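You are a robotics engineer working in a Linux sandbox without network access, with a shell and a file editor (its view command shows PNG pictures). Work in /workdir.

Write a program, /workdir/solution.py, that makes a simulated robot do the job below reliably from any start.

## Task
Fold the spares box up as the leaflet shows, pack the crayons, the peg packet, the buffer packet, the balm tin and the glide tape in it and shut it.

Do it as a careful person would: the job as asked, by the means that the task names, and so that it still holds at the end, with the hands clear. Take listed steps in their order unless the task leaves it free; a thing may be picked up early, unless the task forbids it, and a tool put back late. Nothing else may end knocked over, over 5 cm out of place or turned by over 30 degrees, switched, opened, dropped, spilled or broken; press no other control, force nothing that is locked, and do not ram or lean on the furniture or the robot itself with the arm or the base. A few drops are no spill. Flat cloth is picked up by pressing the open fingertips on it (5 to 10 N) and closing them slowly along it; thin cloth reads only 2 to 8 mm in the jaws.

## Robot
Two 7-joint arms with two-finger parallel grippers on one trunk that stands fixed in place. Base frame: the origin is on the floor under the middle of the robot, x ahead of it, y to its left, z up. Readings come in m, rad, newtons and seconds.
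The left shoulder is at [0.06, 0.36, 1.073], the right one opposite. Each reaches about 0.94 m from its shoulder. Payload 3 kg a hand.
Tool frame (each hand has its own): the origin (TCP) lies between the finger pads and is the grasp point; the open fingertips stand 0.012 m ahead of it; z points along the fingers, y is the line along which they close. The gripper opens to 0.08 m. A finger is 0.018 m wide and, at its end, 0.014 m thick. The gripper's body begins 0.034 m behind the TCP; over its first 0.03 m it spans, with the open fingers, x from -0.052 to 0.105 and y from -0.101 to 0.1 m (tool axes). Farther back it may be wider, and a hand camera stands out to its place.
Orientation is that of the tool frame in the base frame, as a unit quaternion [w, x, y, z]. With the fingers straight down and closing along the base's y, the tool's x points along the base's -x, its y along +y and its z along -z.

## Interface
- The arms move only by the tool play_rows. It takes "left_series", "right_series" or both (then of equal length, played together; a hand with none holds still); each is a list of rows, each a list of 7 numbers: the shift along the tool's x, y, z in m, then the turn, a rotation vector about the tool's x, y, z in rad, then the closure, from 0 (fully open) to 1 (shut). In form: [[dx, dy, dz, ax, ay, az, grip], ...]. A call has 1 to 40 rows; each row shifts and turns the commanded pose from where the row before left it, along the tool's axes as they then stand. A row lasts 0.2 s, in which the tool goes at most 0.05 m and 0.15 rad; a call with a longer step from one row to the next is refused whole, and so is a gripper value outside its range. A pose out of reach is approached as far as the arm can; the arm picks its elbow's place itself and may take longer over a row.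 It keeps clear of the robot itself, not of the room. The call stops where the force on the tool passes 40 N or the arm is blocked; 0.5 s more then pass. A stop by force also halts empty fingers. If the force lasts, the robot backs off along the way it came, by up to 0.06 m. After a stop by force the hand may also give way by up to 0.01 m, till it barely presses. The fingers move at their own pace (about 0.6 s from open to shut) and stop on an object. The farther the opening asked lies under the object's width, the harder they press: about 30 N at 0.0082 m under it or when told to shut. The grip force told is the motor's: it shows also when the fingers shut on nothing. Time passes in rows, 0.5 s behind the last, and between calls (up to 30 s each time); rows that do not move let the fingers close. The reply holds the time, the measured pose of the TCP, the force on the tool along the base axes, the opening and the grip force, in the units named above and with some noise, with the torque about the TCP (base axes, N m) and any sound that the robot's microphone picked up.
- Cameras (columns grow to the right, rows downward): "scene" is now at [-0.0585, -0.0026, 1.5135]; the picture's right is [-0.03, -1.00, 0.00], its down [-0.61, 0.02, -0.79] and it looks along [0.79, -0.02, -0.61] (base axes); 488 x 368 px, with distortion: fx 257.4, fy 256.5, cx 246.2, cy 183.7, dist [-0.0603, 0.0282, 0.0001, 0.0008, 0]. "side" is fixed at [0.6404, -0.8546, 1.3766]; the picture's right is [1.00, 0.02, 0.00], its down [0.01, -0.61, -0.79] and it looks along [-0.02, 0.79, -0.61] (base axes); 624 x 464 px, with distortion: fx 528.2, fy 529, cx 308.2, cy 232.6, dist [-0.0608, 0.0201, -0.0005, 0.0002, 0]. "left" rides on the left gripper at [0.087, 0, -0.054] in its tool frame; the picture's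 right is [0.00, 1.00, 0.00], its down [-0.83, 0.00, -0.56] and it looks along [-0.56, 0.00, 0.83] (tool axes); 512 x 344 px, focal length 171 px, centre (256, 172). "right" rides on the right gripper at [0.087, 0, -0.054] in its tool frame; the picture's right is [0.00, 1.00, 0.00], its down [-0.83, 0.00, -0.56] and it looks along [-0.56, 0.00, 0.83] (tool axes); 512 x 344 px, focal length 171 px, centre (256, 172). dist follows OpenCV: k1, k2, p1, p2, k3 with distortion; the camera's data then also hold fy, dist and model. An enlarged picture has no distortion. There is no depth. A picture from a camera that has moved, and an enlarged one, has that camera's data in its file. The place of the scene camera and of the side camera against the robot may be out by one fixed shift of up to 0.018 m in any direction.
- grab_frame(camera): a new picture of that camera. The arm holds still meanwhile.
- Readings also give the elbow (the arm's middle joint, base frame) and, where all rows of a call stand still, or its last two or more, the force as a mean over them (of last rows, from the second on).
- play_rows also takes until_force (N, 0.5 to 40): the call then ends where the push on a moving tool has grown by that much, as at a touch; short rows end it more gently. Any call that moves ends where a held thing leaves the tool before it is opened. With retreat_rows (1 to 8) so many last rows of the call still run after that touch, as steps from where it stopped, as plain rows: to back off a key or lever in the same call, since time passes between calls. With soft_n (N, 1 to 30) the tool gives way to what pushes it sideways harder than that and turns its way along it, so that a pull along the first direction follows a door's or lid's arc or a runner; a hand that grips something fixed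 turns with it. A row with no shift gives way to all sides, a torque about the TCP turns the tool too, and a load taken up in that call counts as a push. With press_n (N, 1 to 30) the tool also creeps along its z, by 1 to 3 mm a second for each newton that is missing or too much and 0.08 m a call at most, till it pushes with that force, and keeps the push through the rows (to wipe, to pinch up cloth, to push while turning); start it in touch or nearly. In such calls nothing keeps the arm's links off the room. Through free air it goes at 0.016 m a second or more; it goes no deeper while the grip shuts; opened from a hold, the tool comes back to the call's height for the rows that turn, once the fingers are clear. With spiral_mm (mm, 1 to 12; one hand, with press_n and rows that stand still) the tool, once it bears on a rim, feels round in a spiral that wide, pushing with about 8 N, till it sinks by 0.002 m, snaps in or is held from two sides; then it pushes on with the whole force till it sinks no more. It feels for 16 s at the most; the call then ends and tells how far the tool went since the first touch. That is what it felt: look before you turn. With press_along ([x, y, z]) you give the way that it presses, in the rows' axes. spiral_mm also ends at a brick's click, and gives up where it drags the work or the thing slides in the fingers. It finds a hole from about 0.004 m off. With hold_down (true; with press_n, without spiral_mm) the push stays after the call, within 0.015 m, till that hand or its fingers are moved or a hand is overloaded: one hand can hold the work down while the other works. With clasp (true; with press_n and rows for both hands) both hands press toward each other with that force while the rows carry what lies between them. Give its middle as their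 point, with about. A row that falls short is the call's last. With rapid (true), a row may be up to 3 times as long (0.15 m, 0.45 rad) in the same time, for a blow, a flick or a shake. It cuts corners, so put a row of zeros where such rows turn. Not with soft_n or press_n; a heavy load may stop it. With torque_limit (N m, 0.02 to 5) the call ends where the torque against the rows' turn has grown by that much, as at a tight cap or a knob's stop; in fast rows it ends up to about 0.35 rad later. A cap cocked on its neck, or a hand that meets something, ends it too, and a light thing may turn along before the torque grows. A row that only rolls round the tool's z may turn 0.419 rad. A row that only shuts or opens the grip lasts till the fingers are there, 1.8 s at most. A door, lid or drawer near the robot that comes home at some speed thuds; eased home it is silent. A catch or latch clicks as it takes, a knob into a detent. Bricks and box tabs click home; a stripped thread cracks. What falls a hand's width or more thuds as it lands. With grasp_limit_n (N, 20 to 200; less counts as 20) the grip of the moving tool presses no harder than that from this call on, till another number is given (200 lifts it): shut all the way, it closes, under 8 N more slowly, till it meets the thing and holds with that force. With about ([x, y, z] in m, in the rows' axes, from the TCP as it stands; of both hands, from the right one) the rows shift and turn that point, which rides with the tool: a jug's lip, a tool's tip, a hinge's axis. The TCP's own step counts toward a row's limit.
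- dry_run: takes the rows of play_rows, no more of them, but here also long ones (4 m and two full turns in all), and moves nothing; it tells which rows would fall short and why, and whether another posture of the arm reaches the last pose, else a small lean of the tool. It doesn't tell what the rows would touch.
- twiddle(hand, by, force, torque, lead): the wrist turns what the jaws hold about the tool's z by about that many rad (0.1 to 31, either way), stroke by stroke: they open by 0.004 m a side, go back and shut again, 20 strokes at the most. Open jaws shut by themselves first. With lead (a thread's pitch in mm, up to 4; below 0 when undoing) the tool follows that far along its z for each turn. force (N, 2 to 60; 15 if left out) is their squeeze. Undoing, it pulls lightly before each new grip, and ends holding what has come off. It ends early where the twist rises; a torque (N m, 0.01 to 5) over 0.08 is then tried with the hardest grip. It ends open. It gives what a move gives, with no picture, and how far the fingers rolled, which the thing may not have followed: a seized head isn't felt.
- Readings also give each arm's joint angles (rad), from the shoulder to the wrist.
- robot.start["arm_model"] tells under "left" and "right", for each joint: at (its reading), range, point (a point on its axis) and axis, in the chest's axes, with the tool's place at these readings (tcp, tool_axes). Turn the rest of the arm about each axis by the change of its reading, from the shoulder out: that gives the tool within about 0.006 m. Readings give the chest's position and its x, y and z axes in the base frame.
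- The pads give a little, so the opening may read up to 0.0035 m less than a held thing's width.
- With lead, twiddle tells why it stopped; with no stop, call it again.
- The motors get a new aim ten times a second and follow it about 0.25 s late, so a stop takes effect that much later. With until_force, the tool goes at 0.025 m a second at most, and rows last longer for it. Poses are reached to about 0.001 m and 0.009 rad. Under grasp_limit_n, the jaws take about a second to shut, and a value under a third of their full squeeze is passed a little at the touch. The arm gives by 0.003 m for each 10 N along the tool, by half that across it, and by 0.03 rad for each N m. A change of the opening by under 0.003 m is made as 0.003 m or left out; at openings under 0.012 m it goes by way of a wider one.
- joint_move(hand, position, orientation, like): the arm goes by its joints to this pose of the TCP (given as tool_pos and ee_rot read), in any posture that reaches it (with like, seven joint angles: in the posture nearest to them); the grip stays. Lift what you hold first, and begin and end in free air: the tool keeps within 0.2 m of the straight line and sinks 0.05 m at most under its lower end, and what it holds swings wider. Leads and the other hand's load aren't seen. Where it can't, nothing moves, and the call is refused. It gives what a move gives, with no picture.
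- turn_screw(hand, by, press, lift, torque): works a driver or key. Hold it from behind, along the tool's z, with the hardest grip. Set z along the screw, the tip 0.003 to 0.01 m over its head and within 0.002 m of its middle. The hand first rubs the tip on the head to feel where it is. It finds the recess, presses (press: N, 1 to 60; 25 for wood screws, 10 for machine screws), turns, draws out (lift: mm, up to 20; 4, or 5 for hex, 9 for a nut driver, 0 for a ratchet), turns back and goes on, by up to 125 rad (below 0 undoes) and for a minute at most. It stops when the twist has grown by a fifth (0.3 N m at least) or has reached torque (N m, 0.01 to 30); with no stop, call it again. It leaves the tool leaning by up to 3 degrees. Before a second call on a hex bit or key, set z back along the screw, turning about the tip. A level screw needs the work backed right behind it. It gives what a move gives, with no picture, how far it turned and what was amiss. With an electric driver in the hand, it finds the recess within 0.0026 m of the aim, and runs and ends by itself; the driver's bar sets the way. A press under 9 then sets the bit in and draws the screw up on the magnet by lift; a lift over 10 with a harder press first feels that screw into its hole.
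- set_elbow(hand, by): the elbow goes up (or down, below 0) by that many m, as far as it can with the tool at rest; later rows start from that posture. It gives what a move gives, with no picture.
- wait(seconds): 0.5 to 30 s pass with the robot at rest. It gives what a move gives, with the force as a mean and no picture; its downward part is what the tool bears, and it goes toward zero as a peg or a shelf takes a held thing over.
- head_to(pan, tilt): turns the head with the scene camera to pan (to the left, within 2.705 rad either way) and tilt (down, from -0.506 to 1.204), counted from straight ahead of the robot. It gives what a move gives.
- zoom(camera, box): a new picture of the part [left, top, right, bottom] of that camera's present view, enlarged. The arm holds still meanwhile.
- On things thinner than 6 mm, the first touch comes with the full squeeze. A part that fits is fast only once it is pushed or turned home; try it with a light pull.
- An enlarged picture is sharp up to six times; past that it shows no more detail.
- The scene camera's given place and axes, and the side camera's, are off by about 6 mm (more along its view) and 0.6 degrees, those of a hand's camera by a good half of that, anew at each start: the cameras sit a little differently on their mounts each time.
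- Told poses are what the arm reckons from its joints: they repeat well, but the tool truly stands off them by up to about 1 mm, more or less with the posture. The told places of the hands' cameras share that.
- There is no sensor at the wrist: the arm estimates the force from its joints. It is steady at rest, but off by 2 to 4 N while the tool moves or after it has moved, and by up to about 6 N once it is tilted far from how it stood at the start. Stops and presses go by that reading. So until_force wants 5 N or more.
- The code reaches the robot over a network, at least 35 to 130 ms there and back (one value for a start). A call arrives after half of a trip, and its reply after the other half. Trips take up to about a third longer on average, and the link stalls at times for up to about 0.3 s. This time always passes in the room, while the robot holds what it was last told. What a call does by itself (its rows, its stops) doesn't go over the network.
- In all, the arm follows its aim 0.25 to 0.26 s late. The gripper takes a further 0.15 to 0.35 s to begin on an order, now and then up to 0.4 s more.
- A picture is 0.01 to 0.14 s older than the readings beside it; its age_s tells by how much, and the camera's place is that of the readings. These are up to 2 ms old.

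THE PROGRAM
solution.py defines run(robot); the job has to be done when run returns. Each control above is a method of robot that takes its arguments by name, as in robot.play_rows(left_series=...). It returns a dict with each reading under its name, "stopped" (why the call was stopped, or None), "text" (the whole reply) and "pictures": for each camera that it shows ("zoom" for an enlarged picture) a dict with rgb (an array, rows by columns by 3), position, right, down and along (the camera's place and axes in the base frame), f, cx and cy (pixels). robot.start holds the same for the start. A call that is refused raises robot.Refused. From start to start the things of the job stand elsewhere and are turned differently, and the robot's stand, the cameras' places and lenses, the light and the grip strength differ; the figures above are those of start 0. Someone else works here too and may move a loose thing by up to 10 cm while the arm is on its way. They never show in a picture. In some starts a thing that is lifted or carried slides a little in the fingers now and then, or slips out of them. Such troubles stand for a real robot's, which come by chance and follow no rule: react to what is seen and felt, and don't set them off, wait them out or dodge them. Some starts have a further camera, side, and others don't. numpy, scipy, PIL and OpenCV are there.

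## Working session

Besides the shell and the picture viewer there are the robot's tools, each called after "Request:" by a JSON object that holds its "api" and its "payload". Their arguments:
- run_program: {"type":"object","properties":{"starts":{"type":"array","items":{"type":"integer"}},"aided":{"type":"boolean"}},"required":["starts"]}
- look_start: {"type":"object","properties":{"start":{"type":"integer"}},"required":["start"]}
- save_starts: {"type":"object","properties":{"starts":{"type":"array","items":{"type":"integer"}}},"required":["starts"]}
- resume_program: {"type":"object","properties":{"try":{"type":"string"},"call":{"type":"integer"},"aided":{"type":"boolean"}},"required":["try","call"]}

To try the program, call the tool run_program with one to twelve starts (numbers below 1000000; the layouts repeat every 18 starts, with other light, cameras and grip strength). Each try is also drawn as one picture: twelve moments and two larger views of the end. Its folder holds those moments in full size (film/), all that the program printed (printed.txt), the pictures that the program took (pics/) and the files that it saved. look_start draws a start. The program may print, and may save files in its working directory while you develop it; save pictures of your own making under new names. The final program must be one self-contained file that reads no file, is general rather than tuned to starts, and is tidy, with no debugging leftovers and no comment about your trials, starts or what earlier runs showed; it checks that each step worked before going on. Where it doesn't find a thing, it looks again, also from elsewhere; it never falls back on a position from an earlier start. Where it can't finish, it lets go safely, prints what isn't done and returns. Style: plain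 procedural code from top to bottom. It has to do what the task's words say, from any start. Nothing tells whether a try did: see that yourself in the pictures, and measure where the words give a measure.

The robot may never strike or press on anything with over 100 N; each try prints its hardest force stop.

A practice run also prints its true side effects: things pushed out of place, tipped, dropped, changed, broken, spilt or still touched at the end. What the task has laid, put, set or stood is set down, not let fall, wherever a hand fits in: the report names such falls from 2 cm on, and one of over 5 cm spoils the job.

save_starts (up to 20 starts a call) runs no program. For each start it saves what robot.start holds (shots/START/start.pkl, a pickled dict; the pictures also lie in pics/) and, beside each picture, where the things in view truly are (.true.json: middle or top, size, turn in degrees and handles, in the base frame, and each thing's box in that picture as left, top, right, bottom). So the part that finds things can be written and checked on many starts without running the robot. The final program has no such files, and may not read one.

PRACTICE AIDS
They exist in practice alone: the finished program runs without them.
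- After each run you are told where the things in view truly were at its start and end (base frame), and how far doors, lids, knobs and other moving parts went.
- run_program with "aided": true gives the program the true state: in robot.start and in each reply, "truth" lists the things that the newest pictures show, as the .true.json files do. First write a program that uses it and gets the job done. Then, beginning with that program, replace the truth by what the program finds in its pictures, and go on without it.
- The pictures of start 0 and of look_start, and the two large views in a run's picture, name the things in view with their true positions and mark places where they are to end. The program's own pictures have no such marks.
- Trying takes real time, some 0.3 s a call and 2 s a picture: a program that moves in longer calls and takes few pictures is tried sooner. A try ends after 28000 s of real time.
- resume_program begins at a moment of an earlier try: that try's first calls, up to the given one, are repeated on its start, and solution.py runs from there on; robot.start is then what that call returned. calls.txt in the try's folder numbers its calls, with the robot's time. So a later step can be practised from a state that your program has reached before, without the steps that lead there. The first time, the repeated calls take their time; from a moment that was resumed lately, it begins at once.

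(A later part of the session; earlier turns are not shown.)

Request:
{"api": "run_program", "payload": {"starts": [11,12,13,14,15,16], "aided": true}}

```text
start 11: the program ran to its end; ended at 1097 s after 583 calls; force stops 0; side effects: none; picture: runs/092_start11/film.png
truly, at the start (base frame, m): spares box middle [0.668, -0.16, 0.741], turned -16.0 degrees; crayons middle [0.639, 0.289, 0.749], turned -32.0 degrees; spares box inside top [0.668, -0.158, 0.743], turned -16.0 degrees; peg packet middle [0.804, 0.228, 0.75], turned -54.0 degrees; buffer packet middle [0.622, -0.429, 0.749], turned -99.0 degrees; balm tin middle [0.744, -0.441, 0.75], turned -74.0 degrees; glide tape middle [0.84, -0.312, 0.749], turned -58.0 degrees; spares box left lid wing middle [0.623, 0.085, 0.741], turned to 0.0 degrees (shut 90.0, open 0.0); spares box lid flap middle [0.758, 0.149, 0.741], turned to 0.0 degrees (shut 90.0, open 0.0); spares box inner wall middle [0.62, -0.323, 0.741], turned to -0.0 degrees (shut 90.0, open 0.0); spares box lid middle [0.729, 0.05, 0.741], turned to 0.0 degrees (shut 90.0, open 0.0); spares box wall top middle [0.628, -0.295, 0.741], turned to -0.0 degrees (shut 90.0, open 0.0); spares box front wall middle [0.636, -0.268, 0.741], turned to -0.0 degrees (shut 90.0, open 0.0); spares box left front ear middle [0.519, -0.233, 0.741], turned to -0.0 degrees (shut 90.0, open 0.0); spares box left back ear middle [0.582, -0.018, 0.741], turned to 0.0 degrees (shut 90.0, open 0.0); spares box back wall middle [0.699, -0.052, 0.741], turned to -0.0 degrees (shut 90.0, open 0.0)
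truly, at the end (base frame, m): spares box middle [0.647, -0.12, 0.741], turned 2.0 degrees; crayons middle [0.607, -0.065, 0.752], turned 1.0 degrees; spares box inside top [0.646, -0.118, 0.743], turned 2.0 degrees; peg packet middle [0.685, -0.065, 0.753], turned 1.0 degrees; buffer packet middle [0.645, -0.145, 0.752], turned -88.0 degrees; balm tin middle [0.591, -0.136, 0.753], turned -77.0 degrees; glide tape middle [0.701, -0.135, 0.752], turned -56.0 degrees; spares box wall top middle [0.649, -0.204, 0.793], turned to 80.1 degrees (shut 90.0, open 0.0); spares box lid flap middle [0.649, -0.195, 0.776], turned to 88.3 degrees (shut 90.0, open 0.0); spares box front wall middle [0.649, -0.207, 0.767], turned to 89.5 degrees (shut 90.0, open 0.0); spares box inner wall middle [0.649, -0.2, 0.769], turned to 99.0 degrees (shut 90.0, open 0.0); spares box right front ear middle [0.716, -0.201, 0.767], turned to 89.6 degrees (shut 90.0, open 0.0); spares box left front ear middle [0.582, -0.206, 0.767], turned to 89.6 degrees (shut 90.0, open 0.0); spares box lid middle [0.646, -0.113, 0.795], turned to 91.1 degrees (shut 90.0, open 0.0); spares box back wall middle [0.644, -0.032, 0.767], turned to 87.4 degrees (shut 90.0, open 0.0); spares box right lid wing middle [0.739, -0.114, 0.775], turned to 88.1 degrees (shut 90.0, open 0.0)
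truly, parts that move: spares box left lid wing turns from 90 (shut) to 0 (open) degrees: 0 at the start, 0 to 148.6 on the way, 88.3 at the end; spares box lid flap turns from 90 (shut) to 0 (open) degrees: 0 at the start, 0 to 120.3 on the way, 88.3 at the end; spares box inner wall turns from 90 (shut) to 0 (open) degrees: -0 at the start, -0 to 109.7 on the way, 99 at the end; spares box lid turns from 90 (shut) to 0 (open) degrees: 0 at the start, -0.1 to 91.3 on the way, 91.1 at the end; spares box wall top turns from 90 (shut) to 0 (open) degrees: -0 at the start, -0.1 to 98.2 on the way, 80.1 at the end; spares box front wall turns from 90 (shut) to 0 (open) degrees: -0 at the start, -0.1 to 90.5 on the way, 89.5 at the end; spares box left front ear turns from 90 (shut) to 0 (open) degrees: -0 at the start, -27.9 to 146.3 on the way, 89.6 at the end; spares box left back ear turns from 90 (shut) to 0 (open) degrees: 0 at the start, -27.9 to 145.9 on the way, 89.4 at the end
Broke off while packing the peg packet: stopped in row 3 (left hand): the held thing left the tool; the commanded pose is now the measured one
Broke off while packing the balm tin: it is not in the jaws

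start 12: the program ran to its end; ended at 1081 s after 565 calls; force stops 0; side effects: none; picture: runs/092_start12/film.png
truly, at the start (base frame, m): spares box middle [0.714, -0.144, 0.741], turned 10.0 degrees; crayons middle [0.655, 0.335, 0.749], turned -45.0 degrees; spares box inside top [0.714, -0.143, 0.743], turned 10.0 degrees; peg packet middle [0.798, 0.313, 0.75], turned -80.0 degrees; buffer packet middle [0.588, -0.353, 0.749], turned -112.0 degrees; balm tin middle [0.719, -0.42, 0.75], turned -82.0 degrees; glide tape middle [0.914, -0.308, 0.749], turned -84.0 degrees; spares box left front ear middle [0.613, -0.276, 0.741], turned to -0.0 degrees (shut 90.0, open 0.0); spares box lid flap middle [0.66, 0.173, 0.741], turned to 0.0 degrees (shut 90.0, open 0.0); spares box lid middle [0.678, 0.072, 0.741], turned to 0.0 degrees (shut 90.0, open 0.0); spares box left lid wing middle [0.567, 0.056, 0.741], turned to 0.0 degrees (shut 90.0, open 0.0); spares box left side middle [0.594, -0.165, 0.741], turned to 0.0 degrees (shut 90.0, open 0.0); spares box right lid wing middle [0.787, 0.094, 0.741], turned to 0.0 degrees (shut 90.0, open 0.0); spares box back wall middle [0.696, -0.034, 0.741], turned to -0.0 degrees (shut 90.0, open 0.0); spares box left back ear middle [0.575, -0.054, 0.741], turned to 0.0 degrees (shut 90.0, open 0.0); spares box front wall middle [0.733, -0.255, 0.741], turned to -0.0 degrees (shut 90.0, open 0.0)
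truly, at the end (base frame, m): spares box middle [0.646, -0.101, 0.741], turned 0.0 degrees; crayons middle [0.606, -0.046, 0.752], turned 0.0 degrees; spares box inside top [0.646, -0.099, 0.743], turned 0.0 degrees; peg packet middle [0.685, -0.048, 0.753], turned 0.0 degrees; buffer packet middle [0.645, -0.126, 0.752], turned -91.0 degrees; balm tin middle [0.59, -0.116, 0.753], turned -80.0 degrees; glide tape middle [0.7, -0.118, 0.752], turned -85.0 degrees; spares box wall top middle [0.646, -0.184, 0.793], turned to 84.2 degrees (shut 90.0, open 0.0); spares box lid flap middle [0.646, -0.176, 0.775], turned to 88.1 degrees (shut 90.0, open 0.0); spares box front wall middle [0.646, -0.188, 0.767], turned to 89.5 degrees (shut 90.0, open 0.0); spares box inner wall middle [0.646, -0.181, 0.768], turned to 94.9 degrees (shut 90.0, open 0.0); spares box left front ear middle [0.579, -0.184, 0.767], turned to 89.6 degrees (shut 90.0, open 0.0); spares box lid middle [0.646, -0.094, 0.794], turned to 91.4 degrees (shut 90.0, open 0.0); spares box right lid wing middle [0.739, -0.097, 0.774], turned to 88.1 degrees (shut 90.0, open 0.0); spares box back wall middle [0.646, -0.013, 0.767], turned to 87.4 degrees (shut 90.0, open 0.0); spares box right side middle [0.743, -0.101, 0.767], turned to 90.6 degrees (shut 90.0, open 0.0)
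truly, parts that move: spares box left front ear turns from 90 (shut) to 0 (open) degrees: -0 at the start, -42.4 to 146.1 on the way, 89.6 at the end; spares box lid flap turns from 90 (shut) to 0 (open) degrees: 0 at the start, 0 to 121.7 on the way, 88.1 at the end; spares box lid turns from 90 (shut) to 0 (open) degrees: 0 at the start, 0 to 91.8 on the way, 91.4 at the end; spares box left lid wing turns from 90 (shut) to 0 (open) degrees: 0 at the start, 0 to 148.9 on the way, 88.6 at the end; spares box left side turns from 90 (shut) to 0 (open) degrees: 0 at the start, 0 to 150.7 on the way, 89.7 at the end; spares box right lid wing turns from 90 (shut) to 0 (open) degrees: 0 at the start, 0 to 148.3 on the way, 88.1 at the end; spares box back wall turns from 90 (shut) to 0 (open) degrees: -0 at the start, -0.2 to 90.5 on the way, 87.4 at the end; spares box left back ear turns from 90 (shut) to 0 (open) degrees: 0 at the start, -44.4 to 146.1 on the way, 89.4 at the end
Broke off while packing the balm tin: it is not in the jaws

start 13: the program ran to its end; ended at 1990 s after 1149 calls; force stops 0; side effects: none; picture: runs/092_start13/film.png
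truly, at the start (base frame, m): spares box middle [0.698, -0.117, 0.741], turned 11.0 degrees; crayons middle [0.646, 0.286, 0.749], turned -10.0 degrees; spares box inside top [0.698, -0.115, 0.743], turned 11.0 degrees; peg packet middle [0.774, 0.34, 0.75], turned -104.0 degrees; buffer packet middle [0.614, -0.402, 0.749], turned -82.0 degrees; balm tin middle [0.726, -0.417, 0.75], turned -42.0 degrees; glide tape middle [0.876, -0.289, 0.749], turned -102.0 degrees; spares box lid flap middle [0.637, 0.199, 0.741], turned to 0.0 degrees (shut 90.0, open 0.0); spares box lid middle [0.657, 0.099, 0.741], turned to 0.0 degrees (shut 90.0, open 0.0); spares box right lid wing middle [0.766, 0.123, 0.741], turned to 0.0 degrees (shut 90.0, open 0.0); spares box left lid wing middle [0.546, 0.081, 0.741], turned to 0.0 degrees (shut 90.0, open 0.0); spares box left front ear middle [0.6, -0.25, 0.741], turned to -0.0 degrees (shut 90.0, open 0.0); spares box left side middle [0.579, -0.14, 0.741], turned to 0.0 degrees (shut 90.0, open 0.0); spares box back wall middle [0.677, -0.006, 0.741], turned to -0.0 degrees (shut 90.0, open 0.0); spares box right back ear middle [0.797, 0.016, 0.741], turned to 0.0 degrees (shut 90.0, open 0.0); spares box left back ear middle [0.557, -0.03, 0.741], turned to 0.0 degrees (shut 90.0, open 0.0)
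truly, at the end (base frame, m): spares box middle [0.571, -0.122, 0.741], turned 2.0 degrees; crayons middle [0.532, -0.07, 0.752], turned 2.0 degrees; spares box inside top [0.571, -0.12, 0.743], turned 2.0 degrees; peg packet middle [0.612, -0.068, 0.753], turned -178.0 degrees; buffer packet middle [0.623, -0.323, 0.749], turned -94.0 degrees; balm tin middle [0.522, -0.141, 0.753], turned -40.0 degrees; glide tape middle [0.629, -0.138, 0.752], turned -103.0 degrees; spares box wall top middle [0.574, -0.205, 0.793], turned to 79.9 degrees (shut 90.0, open 0.0); spares box right lid wing middle [0.657, 0.103, 0.761], turned to 88.7 degrees (shut 90.0, open 0.0); spares box right front ear middle [0.64, -0.203, 0.766], turned to 89.6 degrees (shut 90.0, open 0.0); spares box front wall middle [0.574, -0.209, 0.767], turned to 89.5 degrees (shut 90.0, open 0.0); spares box inner wall middle [0.574, -0.202, 0.769], turned to 99.1 degrees (shut 90.0, open 0.0); spares box lid flap middle [0.563, 0.186, 0.761], turned to 70.8 degrees (shut 90.0, open 0.0); spares box lid middle [0.565, 0.097, 0.742], turned to -0.0 degrees (shut 90.0, open 0.0); spares box left front ear middle [0.507, -0.207, 0.766], turned to 89.6 degrees (shut 90.0, open 0.0); spares box right side middle [0.667, -0.119, 0.767], turned to 91.3 degrees (shut 90.0, open 0.0)
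truly, parts that move: spares box lid flap turns from 90 (shut) to 0 (open) degrees: 0 at the start, 0 to 124.7 on the way, 70.8 at the end; spares box lid turns from 90 (shut) to 0 (open) degrees: 0 at the start, -0.1 to 2.2 on the way, -0 at the end; spares box right lid wing turns from 90 (shut) to 0 (open) degrees: 0 at the start, 0 to 149 on the way, 88.7 at the end; spares box left lid wing turns from 90 (shut) to 0 (open) degrees: 0 at the start, 0 to 150 on the way, 89.4 at the end; spares box left front ear turns from 90 (shut) to 0 (open) degrees: -0 at the start, -42.3 to 146.7 on the way, 89.6 at the end; spares box left side turns from 90 (shut) to 0 (open) degrees: 0 at the start, 0 to 150.7 on the way, 91.3 at the end; spares box back wall turns from 90 (shut) to 0 (open) degrees: -0 at the start, -0.4 to 1.2 on the way, 0 at the end; spares box right back ear turns from 90 (shut) to 0 (open) degrees: 0 at the start, -32.6 to 146.5 on the way, 86.7 at the end
Broke off while packing the crayons: the fingers have met something beside it
Broke off while packing the buffer packet: the box is not where it was
Broke off while packing the buffer packet: the box is not where it was
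Broke off while packing the buffer packet: the box is not where it was
Broke off while packing the buffer packet: the box is not where it was
Broke off while packing the buffer packet: the box is not where it was
Broke off while packing the buffer packet: the box is not where it was
Broke off while packing the buffer packet: the box is not where it was
Broke off while packing the glide tape: stopped in row 7 (right hand): the held thing left the tool; the commanded pose is now the measured one
Broke off while packing the buffer packet: the box is not where it was
Broke off while packing the buffer packet: stopped in row 3 (right hand): the held thing left the tool; the commanded pose is now the measured one
Broke off while packing the buffer packet: something is in the way of setting it down
Broke off while packing the buffer packet: something is in the way of setting it down
Broke off while packing the buffer packet: something is in the way of setting it down
Broke off while packing the buffer packet: something is in the way of setting it down
Broke off while packing the buffer packet: something is in the way of setting it down
Broke off while packing the buffer packet: something is in the way of setting it down
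Broke off while packing the buffer packet: something is in the way of setting it down
Broke off while packing the buffer packet: something is in the way of setting it down
Broke off while packing the buffer packet: something is in the way of setting it down
Broke off while packing the buffer packet: stopped in row 12 (right hand): the held thing left the tool; the commanded pose is now the measured one
Broke off while packing the buffer packet: something is in the way of setting it down
Broke off while packing the buffer packet: something is in the way of setting it down
Not done: these are not packed: buffer packet

start 14: the program ran to its end; ended at 1066 s after 561 calls; force stops 0; side effects: none; picture: runs/092_start14/film.png
truly, at the start (base frame, m): spares box middle [0.675, -0.097, 0.741], turned -3.0 degrees; crayons middle [0.623, 0.34, 0.749], turned -43.0 degrees; spares box inside top [0.675, -0.095, 0.743], turned -3.0 degrees; peg packet middle [0.811, 0.361, 0.75], turned -56.0 degrees; buffer packet middle [0.574, -0.381, 0.749], turned -78.0 degrees; balm tin middle [0.727, -0.394, 0.75], turned -71.0 degrees; glide tape middle [0.909, -0.316, 0.749], turned -127.0 degrees; spares box left lid wing middle [0.576, 0.132, 0.741], turned to 0.0 degrees (shut 90.0, open 0.0); spares box left back ear middle [0.559, 0.022, 0.741], turned to 0.0 degrees (shut 90.0, open 0.0); spares box lid middle [0.687, 0.122, 0.741], turned to 0.0 degrees (shut 90.0, open 0.0); spares box left front ear middle [0.547, -0.202, 0.741], turned to -0.0 degrees (shut 90.0, open 0.0); spares box back wall middle [0.681, 0.015, 0.741], turned to -0.0 degrees (shut 90.0, open 0.0); spares box inner wall middle [0.665, -0.266, 0.741], turned to -0.0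 degrees (shut 90.0, open 0.0); spares box lid flap middle [0.693, 0.225, 0.741], turned to 0.0 degrees (shut 90.0, open 0.0); spares box wall top middle [0.667, -0.238, 0.741], turned to -0.0 degrees (shut 90.0, open 0.0); spares box front wall middle [0.668, -0.209, 0.741], turned to -0.0 degrees (shut 90.0, open 0.0)
truly, at the end (base frame, m): spares box middle [0.645, -0.119, 0.741], turned 1.0 degrees; crayons middle [0.604, -0.063, 0.752], turned 0.0 degrees; spares box inside top [0.645, -0.117, 0.743], turned 1.0 degrees; peg packet middle [0.683, -0.064, 0.753], turned 1.0 degrees; buffer packet middle [0.643, -0.143, 0.752], turned -90.0 degrees; balm tin middle [0.588, -0.134, 0.753], turned -71.0 degrees; glide tape middle [0.701, -0.132, 0.752], turned -126.0 degrees; spares box wall top middle [0.646, -0.202, 0.793], turned to 79.7 degrees (shut 90.0, open 0.0); spares box front wall middle [0.646, -0.206, 0.767], turned to 89.5 degrees (shut 90.0, open 0.0); spares box inner wall middle [0.646, -0.199, 0.769], turned to 99.4 degrees (shut 90.0, open 0.0); spares box lid flap middle [0.646, -0.194, 0.768], turned to 86.0 degrees (shut 90.0, open 0.0); spares box right front ear middle [0.713, -0.201, 0.767], turned to 89.6 degrees (shut 90.0, open 0.0); spares box left front ear middle [0.579, -0.203, 0.767], turned to 89.6 degrees (shut 90.0, open 0.0); spares box lid middle [0.645, -0.112, 0.791], turned to 93.7 degrees (shut 90.0, open 0.0); spares box back wall middle [0.644, -0.031, 0.767], turned to 87.6 degrees (shut 90.0, open 0.0); spares box right lid wing middle [0.737, -0.113, 0.771], turned to 89.1 degrees (shut 90.0, open 0.0)
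truly, parts that move: spares box left lid wing turns from 90 (shut) to 0 (open) degrees: 0 at the start, 0 to 147 on the way, 88 at the end; spares box left back ear turns from 90 (shut) to 0 (open) degrees: 0 at the start, -45.6 to 146.2 on the way, 89.5 at the end; spares box lid turns from 90 (shut) to 0 (open) degrees: 0 at the start, -0.1 to 93.8 on the way, 93.7 at the end; spares box left front ear turns from 90 (shut) to 0 (open) degrees: -0 at the start, -43 to 145.8 on the way, 89.6 at the end; spares box back wall turns from 90 (shut) to 0 (open) degrees: -0 at the start, -0.2 to 90.5 on the way, 87.6 at the end; spares box inner wall turns from 90 (shut) to 0 (open) degrees: -0 at the start, -0 to 109.7 on the way, 99.4 at the end; spares box lid flap turns from 90 (shut) to 0 (open) degrees: 0 at the start, 0 to 118.5 on the way, 86 at the end; spares box wall top turns from 90 (shut) to 0 (open) degrees: -0 at the start, -0.1 to 98.3 on the way, 79.7 at the end

start 15: the program ran to its end; ended at 1037 s after 543 calls; force stops 0; side effects: none; picture: runs/092_start15/film.png
truly, at the start (base frame, m): spares box middle [0.702, -0.056, 0.741], turned 8.0 degrees; crayons middle [0.676, 0.362, 0.749], turned -18.0 degrees; spares box inside top [0.702, -0.054, 0.743], turned 8.0 degrees; peg packet middle [0.8, 0.354, 0.75], turned -99.0 degrees; buffer packet middle [0.651, -0.436, 0.749], turned -92.0 degrees; balm tin middle [0.735, -0.39, 0.75], turned -92.0 degrees; glide tape middle [0.884, -0.393, 0.749], turned -97.0 degrees; spares box left lid wing middle [0.559, 0.148, 0.741], turned to 0.0 degrees (shut 90.0, open 0.0); spares box lid middle [0.67, 0.161, 0.741], turned to 0.0 degrees (shut 90.0, open 0.0); spares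 box left back ear middle [0.565, 0.037, 0.741], turned to 0.0 degrees (shut 90.0, open 0.0); spares box lid flap middle [0.655, 0.262, 0.741], turned to 0.0 degrees (shut 90.0, open 0.0); spares box left front ear middle [0.598, -0.185, 0.741], turned to -0.0 degrees (shut 90.0, open 0.0); spares box back wall middle [0.686, 0.055, 0.741], turned to -0.0 degrees (shut 90.0, open 0.0); spares box left side middle [0.582, -0.074, 0.741], turned to 0.0 degrees (shut 90.0, open 0.0); spares box right lid wing middle [0.78, 0.181, 0.741], turned to 0.0 degrees (shut 90.0, open 0.0); spares box right back ear middle [0.807, 0.073, 0.741], turned to 0.0 degrees (shut 90.0, open 0.0)
truly, at the end (base frame, m): spares box middle [0.648, -0.12, 0.741], turned 2.0 degrees; crayons middle [0.607, -0.065, 0.752], turned 1.0 degrees; spares box inside top [0.648, -0.118, 0.743], turned 2.0 degrees; peg packet middle [0.686, -0.065, 0.753], turned -178.0 degrees; buffer packet middle [0.649, -0.146, 0.752], turned -89.0 degrees; balm tin middle [0.592, -0.138, 0.753], turned -90.0 degrees; glide tape middle [0.703, -0.137, 0.752], turned -93.0 degrees; spares box wall top middle [0.651, -0.203, 0.793], turned to 80.0 degrees (shut 90.0, open 0.0); spares box front wall middle [0.651, -0.206, 0.767], turned to 89.5 degrees (shut 90.0, open 0.0); spares box inner wall middle [0.651, -0.199, 0.769], turned to 99.0 degrees (shut 90.0, open 0.0); spares box lid flap middle [0.65, -0.195, 0.77], turned to 86.8 degrees (shut 90.0, open 0.0); spares box right front ear middle [0.718, -0.201, 0.767], turned to 89.6 degrees (shut 90.0, open 0.0); spares box left front ear middle [0.584, -0.205, 0.767], turned to 89.6 degrees (shut 90.0, open 0.0); spares box lid middle [0.648, -0.113, 0.792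], turned to 93.0 degrees (shut 90.0, open 0.0); spares box back wall middle [0.646, -0.032, 0.767], turned to 87.5 degrees (shut 90.0, open 0.0); spares box right back ear middle [0.713, -0.034, 0.767], turned to 89.5 degrees (shut 90.0, open 0.0)
truly, parts that move: spares box left lid wing turns from 90 (shut) to 0 (open) degrees: 0 at the start, 0 to 151.2 on the way, 90 at the end; spares box lid turns from 90 (shut) to 0 (open) degrees: 0 at the start, 0 to 93.4 on the way, 93 at the end; spares box left back ear turns from 90 (shut) to 0 (open) degrees: 0 at the start, -39.1 to 144.8 on the way, 89.5 at the end; spares box lid flap turns from 90 (shut) to 0 (open) degrees: 0 at the start, 0 to 123.1 on the way, 86.8 at the end; spares box left front ear turns from 90 (shut) to 0 (open) degrees: -0 at the start, -39.2 to 146.8 on the way, 89.6 at the end; spares box back wall turns from 90 (shut) to 0 (open) degrees: -0 at the start, -0.5 to 90.5 on the way, 87.5 at the end; spares box left side turns from 90 (shut) to 0 (open) degrees: 0 at the start, 0 to 149.4 on the way, 90.4 at the end; spares box right lid wing turns from 90 (shut) to 0 (open) degrees: 0 at the start, 0 to 149.2 on the way, 88.6 at the end

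start 16: the program ran to its end; ended at 1363 s after 679 calls; force stops 5, the hardest at 58 N; side effects: none; picture: runs/092_start16/film.png
truly, at the start (base frame, m): spares box middle [0.674, -0.128, 0.741], turned -4.0 degrees; crayons middle [0.682, 0.293, 0.749], turned 20.0 degrees; spares box inside top [0.674, -0.127, 0.743], turned -4.0 degrees; peg packet middle [0.819, 0.282, 0.75], turned -60.0 degrees; buffer packet middle [0.66, -0.389, 0.749], turned -69.0 degrees; balm tin middle [0.743, -0.393, 0.75], turned -72.0 degrees; glide tape middle [0.827, -0.337, 0.749], turned -84.0 degrees; spares box lid flap middle [0.696, 0.193, 0.741], turned to 0.0 degrees (shut 90.0, open 0.0); spares box left lid wing middle [0.578, 0.101, 0.741], turned to 0.0 degrees (shut 90.0, open 0.0); spares box lid middle [0.689, 0.09, 0.741], turned to 0.0 degrees (shut 90.0, open 0.0); spares box left front ear middle [0.545, -0.233, 0.741], turned to -0.0 degrees (shut 90.0, open 0.0); spares box right lid wing middle [0.801, 0.086, 0.741], turned to 0.0 degrees (shut 90.0, open 0.0); spares box inner wall middle [0.663, -0.298, 0.741], turned to -0.0 degrees (shut 90.0, open 0.0); spares box left back ear middle [0.56, -0.009, 0.741], turned to 0.0 degrees (shut 90.0, open 0.0); spares box wall top middle [0.665, -0.269, 0.741], turned to -0.0 degrees (shut 90.0, open 0.0); spares box back wall middle [0.682, -0.016, 0.741], turned to -0.0 degrees (shut 90.0, open 0.0)
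truly, at the end (base frame, m): spares box middle [0.575, -0.126, 0.741], turned 0.0 degrees; crayons middle [0.535, -0.071, 0.752], turned -1.0 degrees; spares box inside top [0.575, -0.125, 0.743], turned 0.0 degrees; peg packet middle [0.615, -0.073, 0.753], turned -1.0 degrees; buffer packet middle [0.575, -0.151, 0.752], turned -90.0 degrees; balm tin middle [0.518, -0.14, 0.753], turned -78.0 degrees; glide tape middle [0.631, -0.14, 0.752], turned -83.0 degrees; spares box lid flap middle [0.576, 0.051, 0.939], turned to 71.9 degrees (shut 90.0, open 0.0); spares box lid middle [0.576, 0.032, 0.851], turned to 19.8 degrees (shut 90.0, open 0.0); spares box right lid wing middle [0.672, 0.015, 0.862], turned to 78.2 degrees (shut 90.0, open 0.0); spares box wall top middle [0.574, -0.21, 0.793], turned to 79.8 degrees (shut 90.0, open 0.0); spares box left lid wing middle [0.484, 0.016, 0.863], turned to 89.7 degrees (shut 90.0, open 0.0); spares box right front ear middle [0.642, -0.21, 0.768], turned to 89.7 degrees (shut 90.0, open 0.0); spares box front wall middle [0.574, -0.213, 0.767], turned to 89.5 degrees (shut 90.0, open 0.0); spares box inner wall middle [0.574, -0.206, 0.769], turned to 99.3 degrees (shut 90.0, open 0.0); spares box left front ear middle [0.507, -0.209, 0.767], turned to 89.6 degrees (shut 90.0, open 0.0)
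truly, parts that move: spares box lid flap turns from 90 (shut) to 0 (open) degrees: 0 at the start, 0 to 122.4 on the way, 71.9 at the end; spares box left lid wing turns from 90 (shut) to 0 (open) degrees: 0 at the start, 0 to 150.7 on the way, 89.7 at the end; spares box lid turns from 90 (shut) to 0 (open) degrees: 0 at the start, -0.1 to 40.7 on the way, 19.8 at the end; spares box left front ear turns from 90 (shut) to 0 (open) degrees: -0 at the start, -43.4 to 146.5 on the way, 89.6 at the end; spares box right lid wing turns from 90 (shut) to 0 (open) degrees: 0 at the start, 0 to 147.9 on the way, 78.2 at the end; spares box inner wall turns from 90 (shut) to 0 (open) degrees: -0 at the start, -0 to 108.6 on the way, 99.3 at the end; spares box left back ear turns from 90 (shut) to 0 (open) degrees: 0 at the start, -47 to 145 on the way, 88.3 at the end; spares box wall top turns from 90 (shut) to 0 (open) degrees: -0 at the start, -0.1 to 98.5 on the way, 79.8 at the end
Broke off while folding the near side: stopped in row 33 (left hand): the force on the tool passed its limit at 40 N (the readings are from after the stop); the commanded pose is now the measured one
Broke off while packing the buffer packet: the box is not where it was
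Broke off while shutting the lid: stopped in row 4 (left hand): the force on the tool passed its limit at 58 N (the readings are from after the stop); the commanded pose is now the measured one
Broke off while shutting the lid: stopped in row 38 (left hand): the force on the tool passed its limit at 54 N (the readings are from after the stop); the commanded pose is now the measured one
Broke off while shutting the lid: stopped in row 37 (left hand): the force on the tool passed its limit at 49 N (the readings are from after the stop); the commanded pose is now the measured one
Broke off while shutting the lid: stopped in row 38 (left hand): the force on the tool passed its limit at 49 N (the readings are from after the stop); the commanded pose is now the measured one
Not done: shutting the lid did not work
```

```bash
cd /workdir; for d in runs/09[012]_*; do echo -n "${d#runs/}: "; grep -E "^CHECK" $d/log.txt | awk '{r=$4/$5; if (r<0.62) printf "%s/%s %d/%d; ", substr($2,1,1),$3,$4,$5}' | cut -c1-200; echo; done
```

```text
090_start1: l/fold_flap 159/347; r/pack 75/167; 

090_start5: l/fold_ear 11/280; l/fold_ear 24/282; l/fold_ear 27/283; l/fold_ear 27/279; 

090_start6: l/fold_flap 157/342; l/pack 112/204; r/pack 172/302; r/pack 74/174; 

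090_start7: l/fold_flap 160/348; r/pack 73/176; 

090_start8: l/fold_flap 159/347; r/pack 85/175; 

090_start9: r/lead_box 181/318; r/lead_box 196/318; l/fold_flap 159/343; r/pack 209/363; r/pack 80/178; 

091_start5: l/fold_flap 161/347; r/pack 105/175; 

092_start11: l/fold_flap 157/343; r/pack 78/170; 

092_start12: l/fold_flap 157/345; r/pack 157/337; r/pack 71/175; 

092_start13: l/fold_flap 158/346; r/pack 94/364; r/pack 93/364; r/pack 77/365; r/pack 76/365; r/pack 81/365; r/pack 96/365; r/pack 79/364; r/pack 76/365; r/pack 191/365; r/pack 182/365; r/pack 184/365; r/pack 171/

092_start14: l/fold_flap 159/346; r/pack 99/180; 

092_start15: r/lead_box 193/333; l/fold_flap 165/353; r/pack 107/173; 

092_start16: l/fold_flap 165/355; r/pack 102/364; r/pack 198/364; r/pack 82/180; 
```

```bash
cd /workdir && grep -E "SEE" runs/092_start16/log.txt | tail -7 | sed -E 's/  +/ /g; s/eNf.*eFf=[^ ]*//' | cut -c1-220; awk '/STEP shutting/{p=1} p' runs/092_start16/log.txt | grep -v -E "STEP|SEE|CHECK|viewpoints>hover" | sed -E 's/q\[[^]]*\]//g; s/  +/ /g; s/\[ /[/g; s/\. / /g; s/\.\]/]/g; s/shut_box>//; s/the force on.*limit//; s/\(the read.*//' | cut -c1-130 | head -32
```

```text
SEE #426 True 668/715 2s [ 572.8 -123.2 1.1] err[ 1.5 -0.8 -0.3] sN=89 sF=91  eNb=86 eFb=87(-3) h1=90(+4) h2=80 h3=100 fl=72 wN=90 wF=88 in=50
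SEE #510 True 660/718 1s [ 572.7 -121.4 1. ] err[ 1.5 1. -0.4] sN=89 sF=91  eNb=86 eFb=87 h1=90(+4) h2=80 h3=100 fl=72 wN=90 wF=88 in=50
SEE #588 True 659/720 1s [ 572.6 -120.8 1.1] err[ 1.4 1.6 -0.3] sN=89 sF=91  eNb=86 eFb=87 h1=90(+4) h2=80 h3=100 fl=72(+3) wN=90 wF=88(+3) in=50
SEE #613 True 455/529 6s [ 573.8 -122.4 0.7] err[ 1.9 1.5 -0.8] sN=89 sF=91  eNb=88 eFb=89 h1=90(+4) h2=80 h3=99 h4=73(-35) h5=18(+6) fl=72 wN=90 wF=87 in=51
SEE #635 True 430/508 5s [ 574.7 -123.3 0.4] err[ 1.8 1.1 -0.6] sN=89 sF=91  eNb=88 eFb=89 h1=90(+4) h2=80 h3=99 h4=73(-31) h5=19(+4) fl=72(-3) wN=90 wF=84 in=52
SEE #657 True 380/460 6s [ 575.4 -123.9 0.1] err[ 1.8 1.1 -0.3] sN=89 sF=90  eNb=88 eFb=88 h1=90(+4) h2=80 h3=99 h4=73(-31) h5=20(+4) fl=72(-3) wN=90 wF=80 in=53
SEE #679 True 402/467 6s [ 576.7 -124.7 -0.6] err[ 1.6 0.7 -0.1] sN=89 sF=89  eNb=88 eFb=88 h1=90(+4) h2=80 h3=99 h4=72(-31) h5=20(+5) fl=72(+12) wN=90 wF=78 in=54
.#589 hover>grip R z208.0 w60.4 F [0 -2 0] [1 -0 0] 
.#590 approach>hover R z148.0 w60.4 F [0 -1 0] [3 -1 2] 
.#592 shut_lid R z65.7 w60.4 F [0 -1 -0] [1 -1 2] 
.#593 shut_lid R z47.1 w60.4 F [0 -1 -0] [-0 -2 12] 
.#594 hover>grip L z208.2 w0.3 F [1 -1 -1] [-0 -2 11] 
.#595 approach>hover L z148.3 w0.3 F [-5 1 -2] [-2 -4 12] 
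.#597 shut_lid L z-23.0 w0.3 F [-4 2 -2] [-2 -4 11] 
.#598 shut_lid L z-22.0 w0.3 F [-5 3 -3] [0 -3 11] 
.#599 shut_lid L z111.3 w0.3 F [-6 3 -3] [2 -2 10] h516
.#600 shut_lid L z124.4 w0.3 F [-3 2 1] [0 -0 12] h540
!#601 shut_lid L z124.3 w0.3 F [-1 4 1] [0 -2 5] stopped in row 4 (left hand):  at 58 N 
PRINT Broke off while shutting the lid: stopped in row 4 (left hand):  at 58 N 
.#602 back_off>grip L z123.5 w14.2 F [-2 4 2] [3 -2 4] 
.#603 back_off L z168.9 w14.5 F [-3 1 -2] [1 -3 4] h529
.#604 back_off>grip R z47.4 w74.2 F [-3 1 -2] [2 -0 1] 
.#605 back_off R z88.4 w74.2 F [-3 1 -2] [2 -0 0] 
.#606 back_off L z176.9 w14.5 F [-3 1 -1] [2 -0 0] h526
.#607 back_off R z177.0 w74.2 F [-3 1 -1] [1 -1 1] h473 eNb88
.#608 hover>grip R z177.1 w79.9 F [-3 1 -1] [1 -1 1] 
.#610 hover>grip L z176.9 w79.9 F [-2 2 -1] [0 -4 3] 
.#614 hover>grip R z208.1 w60.1 F [1 -2 1] [1 -1 1] 
.#615 approach>hover R z148.0 w60.1 F [1 -2 0] [0 -0 1] 
.#617 shut_lid R z66.1 w60.1 F [1 -2 0] [1 0 3] 
.#618 shut_lid R z47.6 w60.1 F [1 -2 0] [-1 -1 12] 
.#619 hover>rise L z268.0 w79.9 F [2 -2 1] [-1 -2 11] 
.#620 hover>grip L z268.2 w0.3 F [1 -2 1] [-1 -1 11] 
.#621 shut_lid>hover L z267.9 w0.3 F [-4 1 -2] [-0 -2 10] 
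.#622 shut_lid L z122.9 w0.3 F [-4 1 -2] [0 -1 10] 
!#623 shut_lid L z123.5 w0.0 F [-2 3 0] [0 -3 3] h540 wF84 stopped in row 38 (left hand):  at 54 N 
PRINT Broke off while shutting the lid: stopped in row 38 (left hand):  at 54 N 
.#624 back_off>grip L z123.4 w14.2 F [-2 2 -0] [2 -2 4] 
.#625 back_off L z168.6 w14.2 F [-3 2 -2] [2 -2 4] h529
```

```bash
cd /workdir && wc -l src/*.py && cat src/a_head.py src/b_move.py
```

```text
   82 src/a_head.py
  163 src/b_move.py
  363 src/c_see.py
  334 src/d_fold.py
  100 src/dev.py
  236 src/e_pack.py
 1278 total
"""Fold the spares box up, pack the five things in it and shut it.

Lengths are in mm, angles in degrees. A pose is [x, y, z, lean in x, lean in y, yaw, opening].
Box points are (X, Y, height over the table) from the middle of its floor: X away from the robot,
Y toward the lid. Folded card springs back, so each crease is bent well past its final angle.
"""
import cv2
import numpy as np
from scipy.ndimage import map_coordinates
from scipy.optimize import least_squares, minimize
from scipy.spatial.transform import Rotation

HANDS = ('left', 'right')
OTHER = {'left': 'right', 'right': 'left'}
SIDE = {'left': 1, 'right': -1}
PARK = {'left': [450, 350, 1000, 0, 0, 0, 0], 'right': [450, -420, 1000, 0, 0, 0, 0]}
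ELBOW_AHEAD = [0.35, 0, 0.26, 2.7, -2.35, 0.5, -3.3]  # joint angles (rad) for reaching under the table's edge
SKEW = 2  # the box is worked on slightly askew, so that none of its edges can catch along the table's edge
MOUNT = {hand: [f'{hand} {k}' for k in ('dx', 'dy', 'dz', 'rx', 'ry', 'rz')] for hand in HANDS}


def across(*half):
    """The outline that is made of these corners and their mirror images."""
    return [*half, *[(-x, y) for x, y in half[::-1]]]


# The flat blank. Name: the panel that it hangs on, and its outline, which begins with the crease.
PANELS = {
    'floor': (None, across((96.3, -86.5), (96.3, 86.5))),
    'front wall': ('floor', [(-97.3, -86.5), (97.3, -86.5), (97.3, -137.7), (-97.3, -137.7)]),
    'wall top': ('front wall', [(-93.6, -137.7), (93.6, -137.7), (93.3, -144.5), (-93.3, -144.5)]),
    'inner wall': ('wall top', [(-93.3, -144.5), (93.3, -144.5), (90.3, -192.8), (-90.3, -192.8)]),
    'back wall': ('floor', [(-96, 86.5), (96, 86.5), (96, 137.6), (-96, 137.6)]),
    'lid': ('back wall', [(-92.3, 137.6), (92.3, 137.6), (92.3, 300.5), (-92.3, 300.5)]),
    'flap': ('lid', [(-87, 300.5), (87, 300.5), (75, 344.2), (-75, 344.2)]),
}
for end, s in (('near', -1), ('far', 1)):
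    PANELS[f'{end} side'] = ('floor', [(s * x, y) for x, y in ((96.3, -83), (96.3, 83), (146.8, 83), (146.8, -83))])
    PANELS[f'{end} wing'] = ('lid', [(s * x, y) for x, y in (
        (92.3, 145.5), (92.3, 295), (134.5, 279), (134.5, 193), (122, 167), (107, 151))])
    for wall, e in (('front', -1), ('back', 1)):
        PANELS[f'{end} {wall} ear'] = (f'{end} side', [(s * x, e * y) for x, y in (
            (99, 83), (145, 83), (145, 122), (135, 142.3), (99, 142.3))])
# The panels that stay square once the inner wall has clicked into the floor.
LOCKED = {'front wall': 89.5, 'wall top': 80.5, 'inner wall': 99, 'near side': 90, 'far side': 90,
          'near front ear': 89.6, 'far front ear': 89.6}

# Name: size, whether it is round, hues (degrees), least saturation, then its place in the box:
# X and Y of its middle, the hand's yaw there, and how far along the thing from its middle it is gripped.
THINGS = {
    'crayons': ((85, 30, 18), False, (8, 29), 0.42, (-39, 56, 0, 18)),
    'peg packet': ((55, 38, 20), False, (205, 250), 0.38, (40, 54, 0, -17)),
    'buffer packet': ((62, 42, 18), False, (-20, 8), 0.42, (0, -24, 90, 0)),
    'balm tin': ((53, 53, 21), True, (100, 158), 0.30, (-55, -15, 0, 0)),
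    'glide tape': ((52, 52, 19), True, (40, 62), 0.64, (55, -16, 0, 0)),
}
WOOD = np.array([1.15, 1.04, 0.81])  # the table's red, green and blue, on which pictures are balanced

arm = {}    # the robot, its last reply, and the pose that each hand was last sent to
world = {}  # the box's place and creases, the table's height and edge, the errors of the camera mounts


class Failed(Exception):
    """A step did not work."""


def sin(a):
    return np.sin(np.radians(a))


def cos(a):
    return np.cos(np.radians(a))


def rotation(vector):
    return Rotation.from_rotvec(vector, degrees=True).as_matrix()


def unit(v):
    return v / np.linalg.norm(v, axis=-1, keepdims=True)


# ---------------------------------------------------------------- moving

def tool_axes(q):
    return rotation([q[4], -q[3], 0]) @ rotation([0, 0, q[5]]) @ np.diag([-1, 1, -1])


def measured(hand):
    reply = arm['reply']
    axes = Rotation.from_quat(np.roll(reply[hand + '_ee_rot'], -1)).as_matrix()
    aside = max(np.hypot(*axes[:2, 2]), 1e-9)
    lean = axes[:2, 2] / aside * np.degrees(np.arctan2(aside, -axes[2, 2]))
    spin = tool_axes([0, 0, 0, *lean, 0]).T @ axes
    near = arm[hand][5]
    yaw = near + (180 - np.degrees(np.arctan2(spin[1, 0], spin[0, 0])) - near) % 360 - 180
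    return np.array([*1000 * np.array(reply[hand + '_tool_pos']), *lean, yaw, 1000 * reply[hand + '_width']])


def force(hand):
    return np.array(arm['reply'][hand + '_ft_force'])


def shifted(q, x=0, y=0, z=0, opening=None):
    return np.array([q[0] + x, q[1] + y, q[2] + z, *q[3:6], q[6] if opening is None else opening], float)


def play(ways, step=30, **options):
    """Take each hand through its list of poses, with at most `step` mm and 8 degrees a row."""
    ways = {hand: np.vstack([arm[hand], way]) for hand, way in ways.items()}
    legs = np.diff(list(ways.values()), axis=1)
    counts = np.maximum(np.linalg.norm(legs[..., :3], axis=2) / step, np.linalg.norm(legs[..., 3:6], axis=2) / 8)
    counts = np.maximum(np.ceil(counts.max(axis=0) - 1e-6), 1).astype(int)
    rows = {hand: [] for hand in ways}
    for hand, way in ways.items():
        for begin, finish, count in zip(way, way[1:], counts):
            poses = np.linspace(begin, finish, count + 1)
            for a, b in zip(poses, poses[1:]):
                back = tool_axes(a).T
                turn = Rotation.from_matrix(back @ tool_axes(b)).as_rotvec()
                rows[hand].append(np.r_[back @ (b - a)[:3] / 1000, turn, np.clip(1 - b[6] / 80, 0, 1)].tolist())
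    short = False
    for i in range(0, counts.sum(), 40):
        reply = arm['reply'] = arm['robot'].play_rows(**{h + '_series': rows[h][i:i + 40] for h in ways}, **options)
        arm['clicks'] += reply['text'].count('click')
        short = short or 'out of reach' in reply['text'] or 'would meet' in reply['text']
        if reply['stopped']:
            break
    for hand, way in ways.items():
        arm[hand] = way[-1].copy()
    if reply['stopped'] or short:
        missed = max(np.linalg.norm((measured(hand) - arm[hand])[:3]) for hand in ways)
        for hand in HANDS if reply['stopped'] else ways:
            arm[hand][:6] = measured(hand)[:6]
        if 'until_force' not in options and (reply['stopped'] or missed > 8):
            raise Failed(reply['stopped'] or 'a pose is out of reach')


def go(hand, *poses, **options):
    play({hand: poses}, **options)


def grip(hand, opening, **options):
    go(hand, shifted(arm[hand], opening=opening), **options)


def wait(seconds):
    arm['reply'] = arm['robot'].wait(seconds=seconds)


def rise(hand, height=900):
    if arm[hand][2] < height - 20:
        go(hand, shifted(arm[hand], z=height - arm[hand][2]), step=40)


def hover(hand, q, height=900, posture=None):
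    """Go through free air to the place over pose q, with the elbow up and room in all joints."""
    rise(hand, height)
    if abs(q[6] - arm[hand][6]) > 2:
        grip(hand, q[6])
    q = shifted(q, z=max(height - q[2], 0))
    wrist = q[:3] - 200 * tool_axes(q)[:, 2]
    inward = np.arctan2(360 - SIDE[hand] * wrist[1], wrist[0] - 60)
    roll = np.clip(inward + SIDE[hand] * np.radians(q[5]), -3.6, 2.0)
    try:
        arm['reply'] = arm['robot'].joint_move(
            hand=hand, position=(q[:3] / 1000).tolist(), like=posture or [float(inward), 0.2, 0, 2, 0, 1, float(roll)],
            orientation=np.roll(Rotation.from_matrix(tool_axes(q)).as_quat(), 1).tolist())
    except arm['robot'].Refused:
        go(hand, q, step=40)
        return
    arm[hand] = q
    if arm['reply']['stopped']:
        arm[hand][:6] = measured(hand)[:6]
        raise Failed(arm['reply']['stopped'])


def park(hand):
    if np.linalg.norm((arm[hand] - PARK[hand])[:6]) > 10:
        hover(hand, shifted(PARK[hand], opening=arm[hand][6]))


def box_axes():
    return rotation([0, 0, world['yaw']])


def at(point, lean=(0, 0), yaw=0, opening=0, part=(0, 0, 12)):
    """The pose that brings this part of the tool (at first the middle of its tip) to a box point."""
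    q = np.array([0, 0, 0, *box_axes()[:2, :2] @ lean, yaw + world['yaw'], opening])
    q[:3] = [world['x'], world['y'], world['table']] + box_axes() @ point - tool_axes(q) @ part
    return q


def lowest_at(point, lean, yaw, opening=0):
    """As `at`, but the fingers' lowest corner has the point's height."""
    q = at(point, lean, yaw, opening)
    return shifted(q, z=np.abs(tool_axes(q)[2, :2]) @ [9, opening / 2 + 14])


def bearing(crease, outward, angle, radius, lean, yaw):
    """The pose of shut fingers that bear on a panel's outer face, `radius` from its crease."""
    along = np.array([*cos(angle) * np.array(outward), sin(angle)])
    normal = np.array([*sin(angle) * np.array(outward), -cos(angle)])
    into = -tool_axes(at(crease, lean, yaw)).T @ box_axes() @ normal
    corner = [9, 14] * np.clip(4 * into[:2], -1, 1)
    return at(crease + radius * along + 1.5 * normal, lean, yaw, 0, (*corner, 12))


def hold(hand, spot, lean, yaw, opening=56, push=22, top=3):
    """Press the card down with the fingertips, and leave the hand so."""
    def over(height):
        return lowest_at([*spot, top + height], lean, yaw, opening)

    approach(hand, over(130))
    go(hand, over(60), over(12), step=40)
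    go(hand, over(3), step=4)
    idle = force(hand)
    sag = np.r_[unit(over(0)[:2] - [60, 360 * SIDE[hand]]) / 4, 1]
    go(hand, shifted(over(0), *-7 * sag), step=4)
    for _ in range(2):
        felt = force(hand) - idle
        deeper = np.clip((push - felt[2]) / 2.6, -4, 4)
        go(hand, shifted(arm[hand], *np.r_[np.clip(felt[:2] / 5, -2, 2), 0] - deeper * sag), step=4)


def crease_for(hand, normal, seconds=8):
    """Make up for the arm's give against a panel with this outward normal, and let the crease set."""
    goal, normal = arm[hand][:3].copy(), box_axes() @ normal
    for _ in range(3):
        if np.linalg.norm(force(hand)) < 20:
            go(hand, shifted(arm[hand], *normal * np.clip((goal - measured(hand)[:3]) @ normal, -5, 5)), step=3)
    wait(seconds)


def back_off():
    """Draw both hands out of the card, wherever they are."""
    arm.update({hand: measured(hand) for hand in HANDS})
    low = [hand for hand in HANDS if arm[hand][2] < 880]
    for hand in sorted(low, key=lambda h: force(h)[2]):
        grip(hand, min(arm[hand][6] + 14, 80), until_force=40)
        go(hand, shifted(arm[hand], *-55 * tool_axes(arm[hand])[:, 2]), step=10, until_force=30)
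    for hand in sorted(low, key=lambda h: np.hypot(*arm[h][3:5])):
        go(hand, shifted(arm[hand], y=30 * SIDE[hand], z=930 - arm[hand][2]), until_force=30)
```

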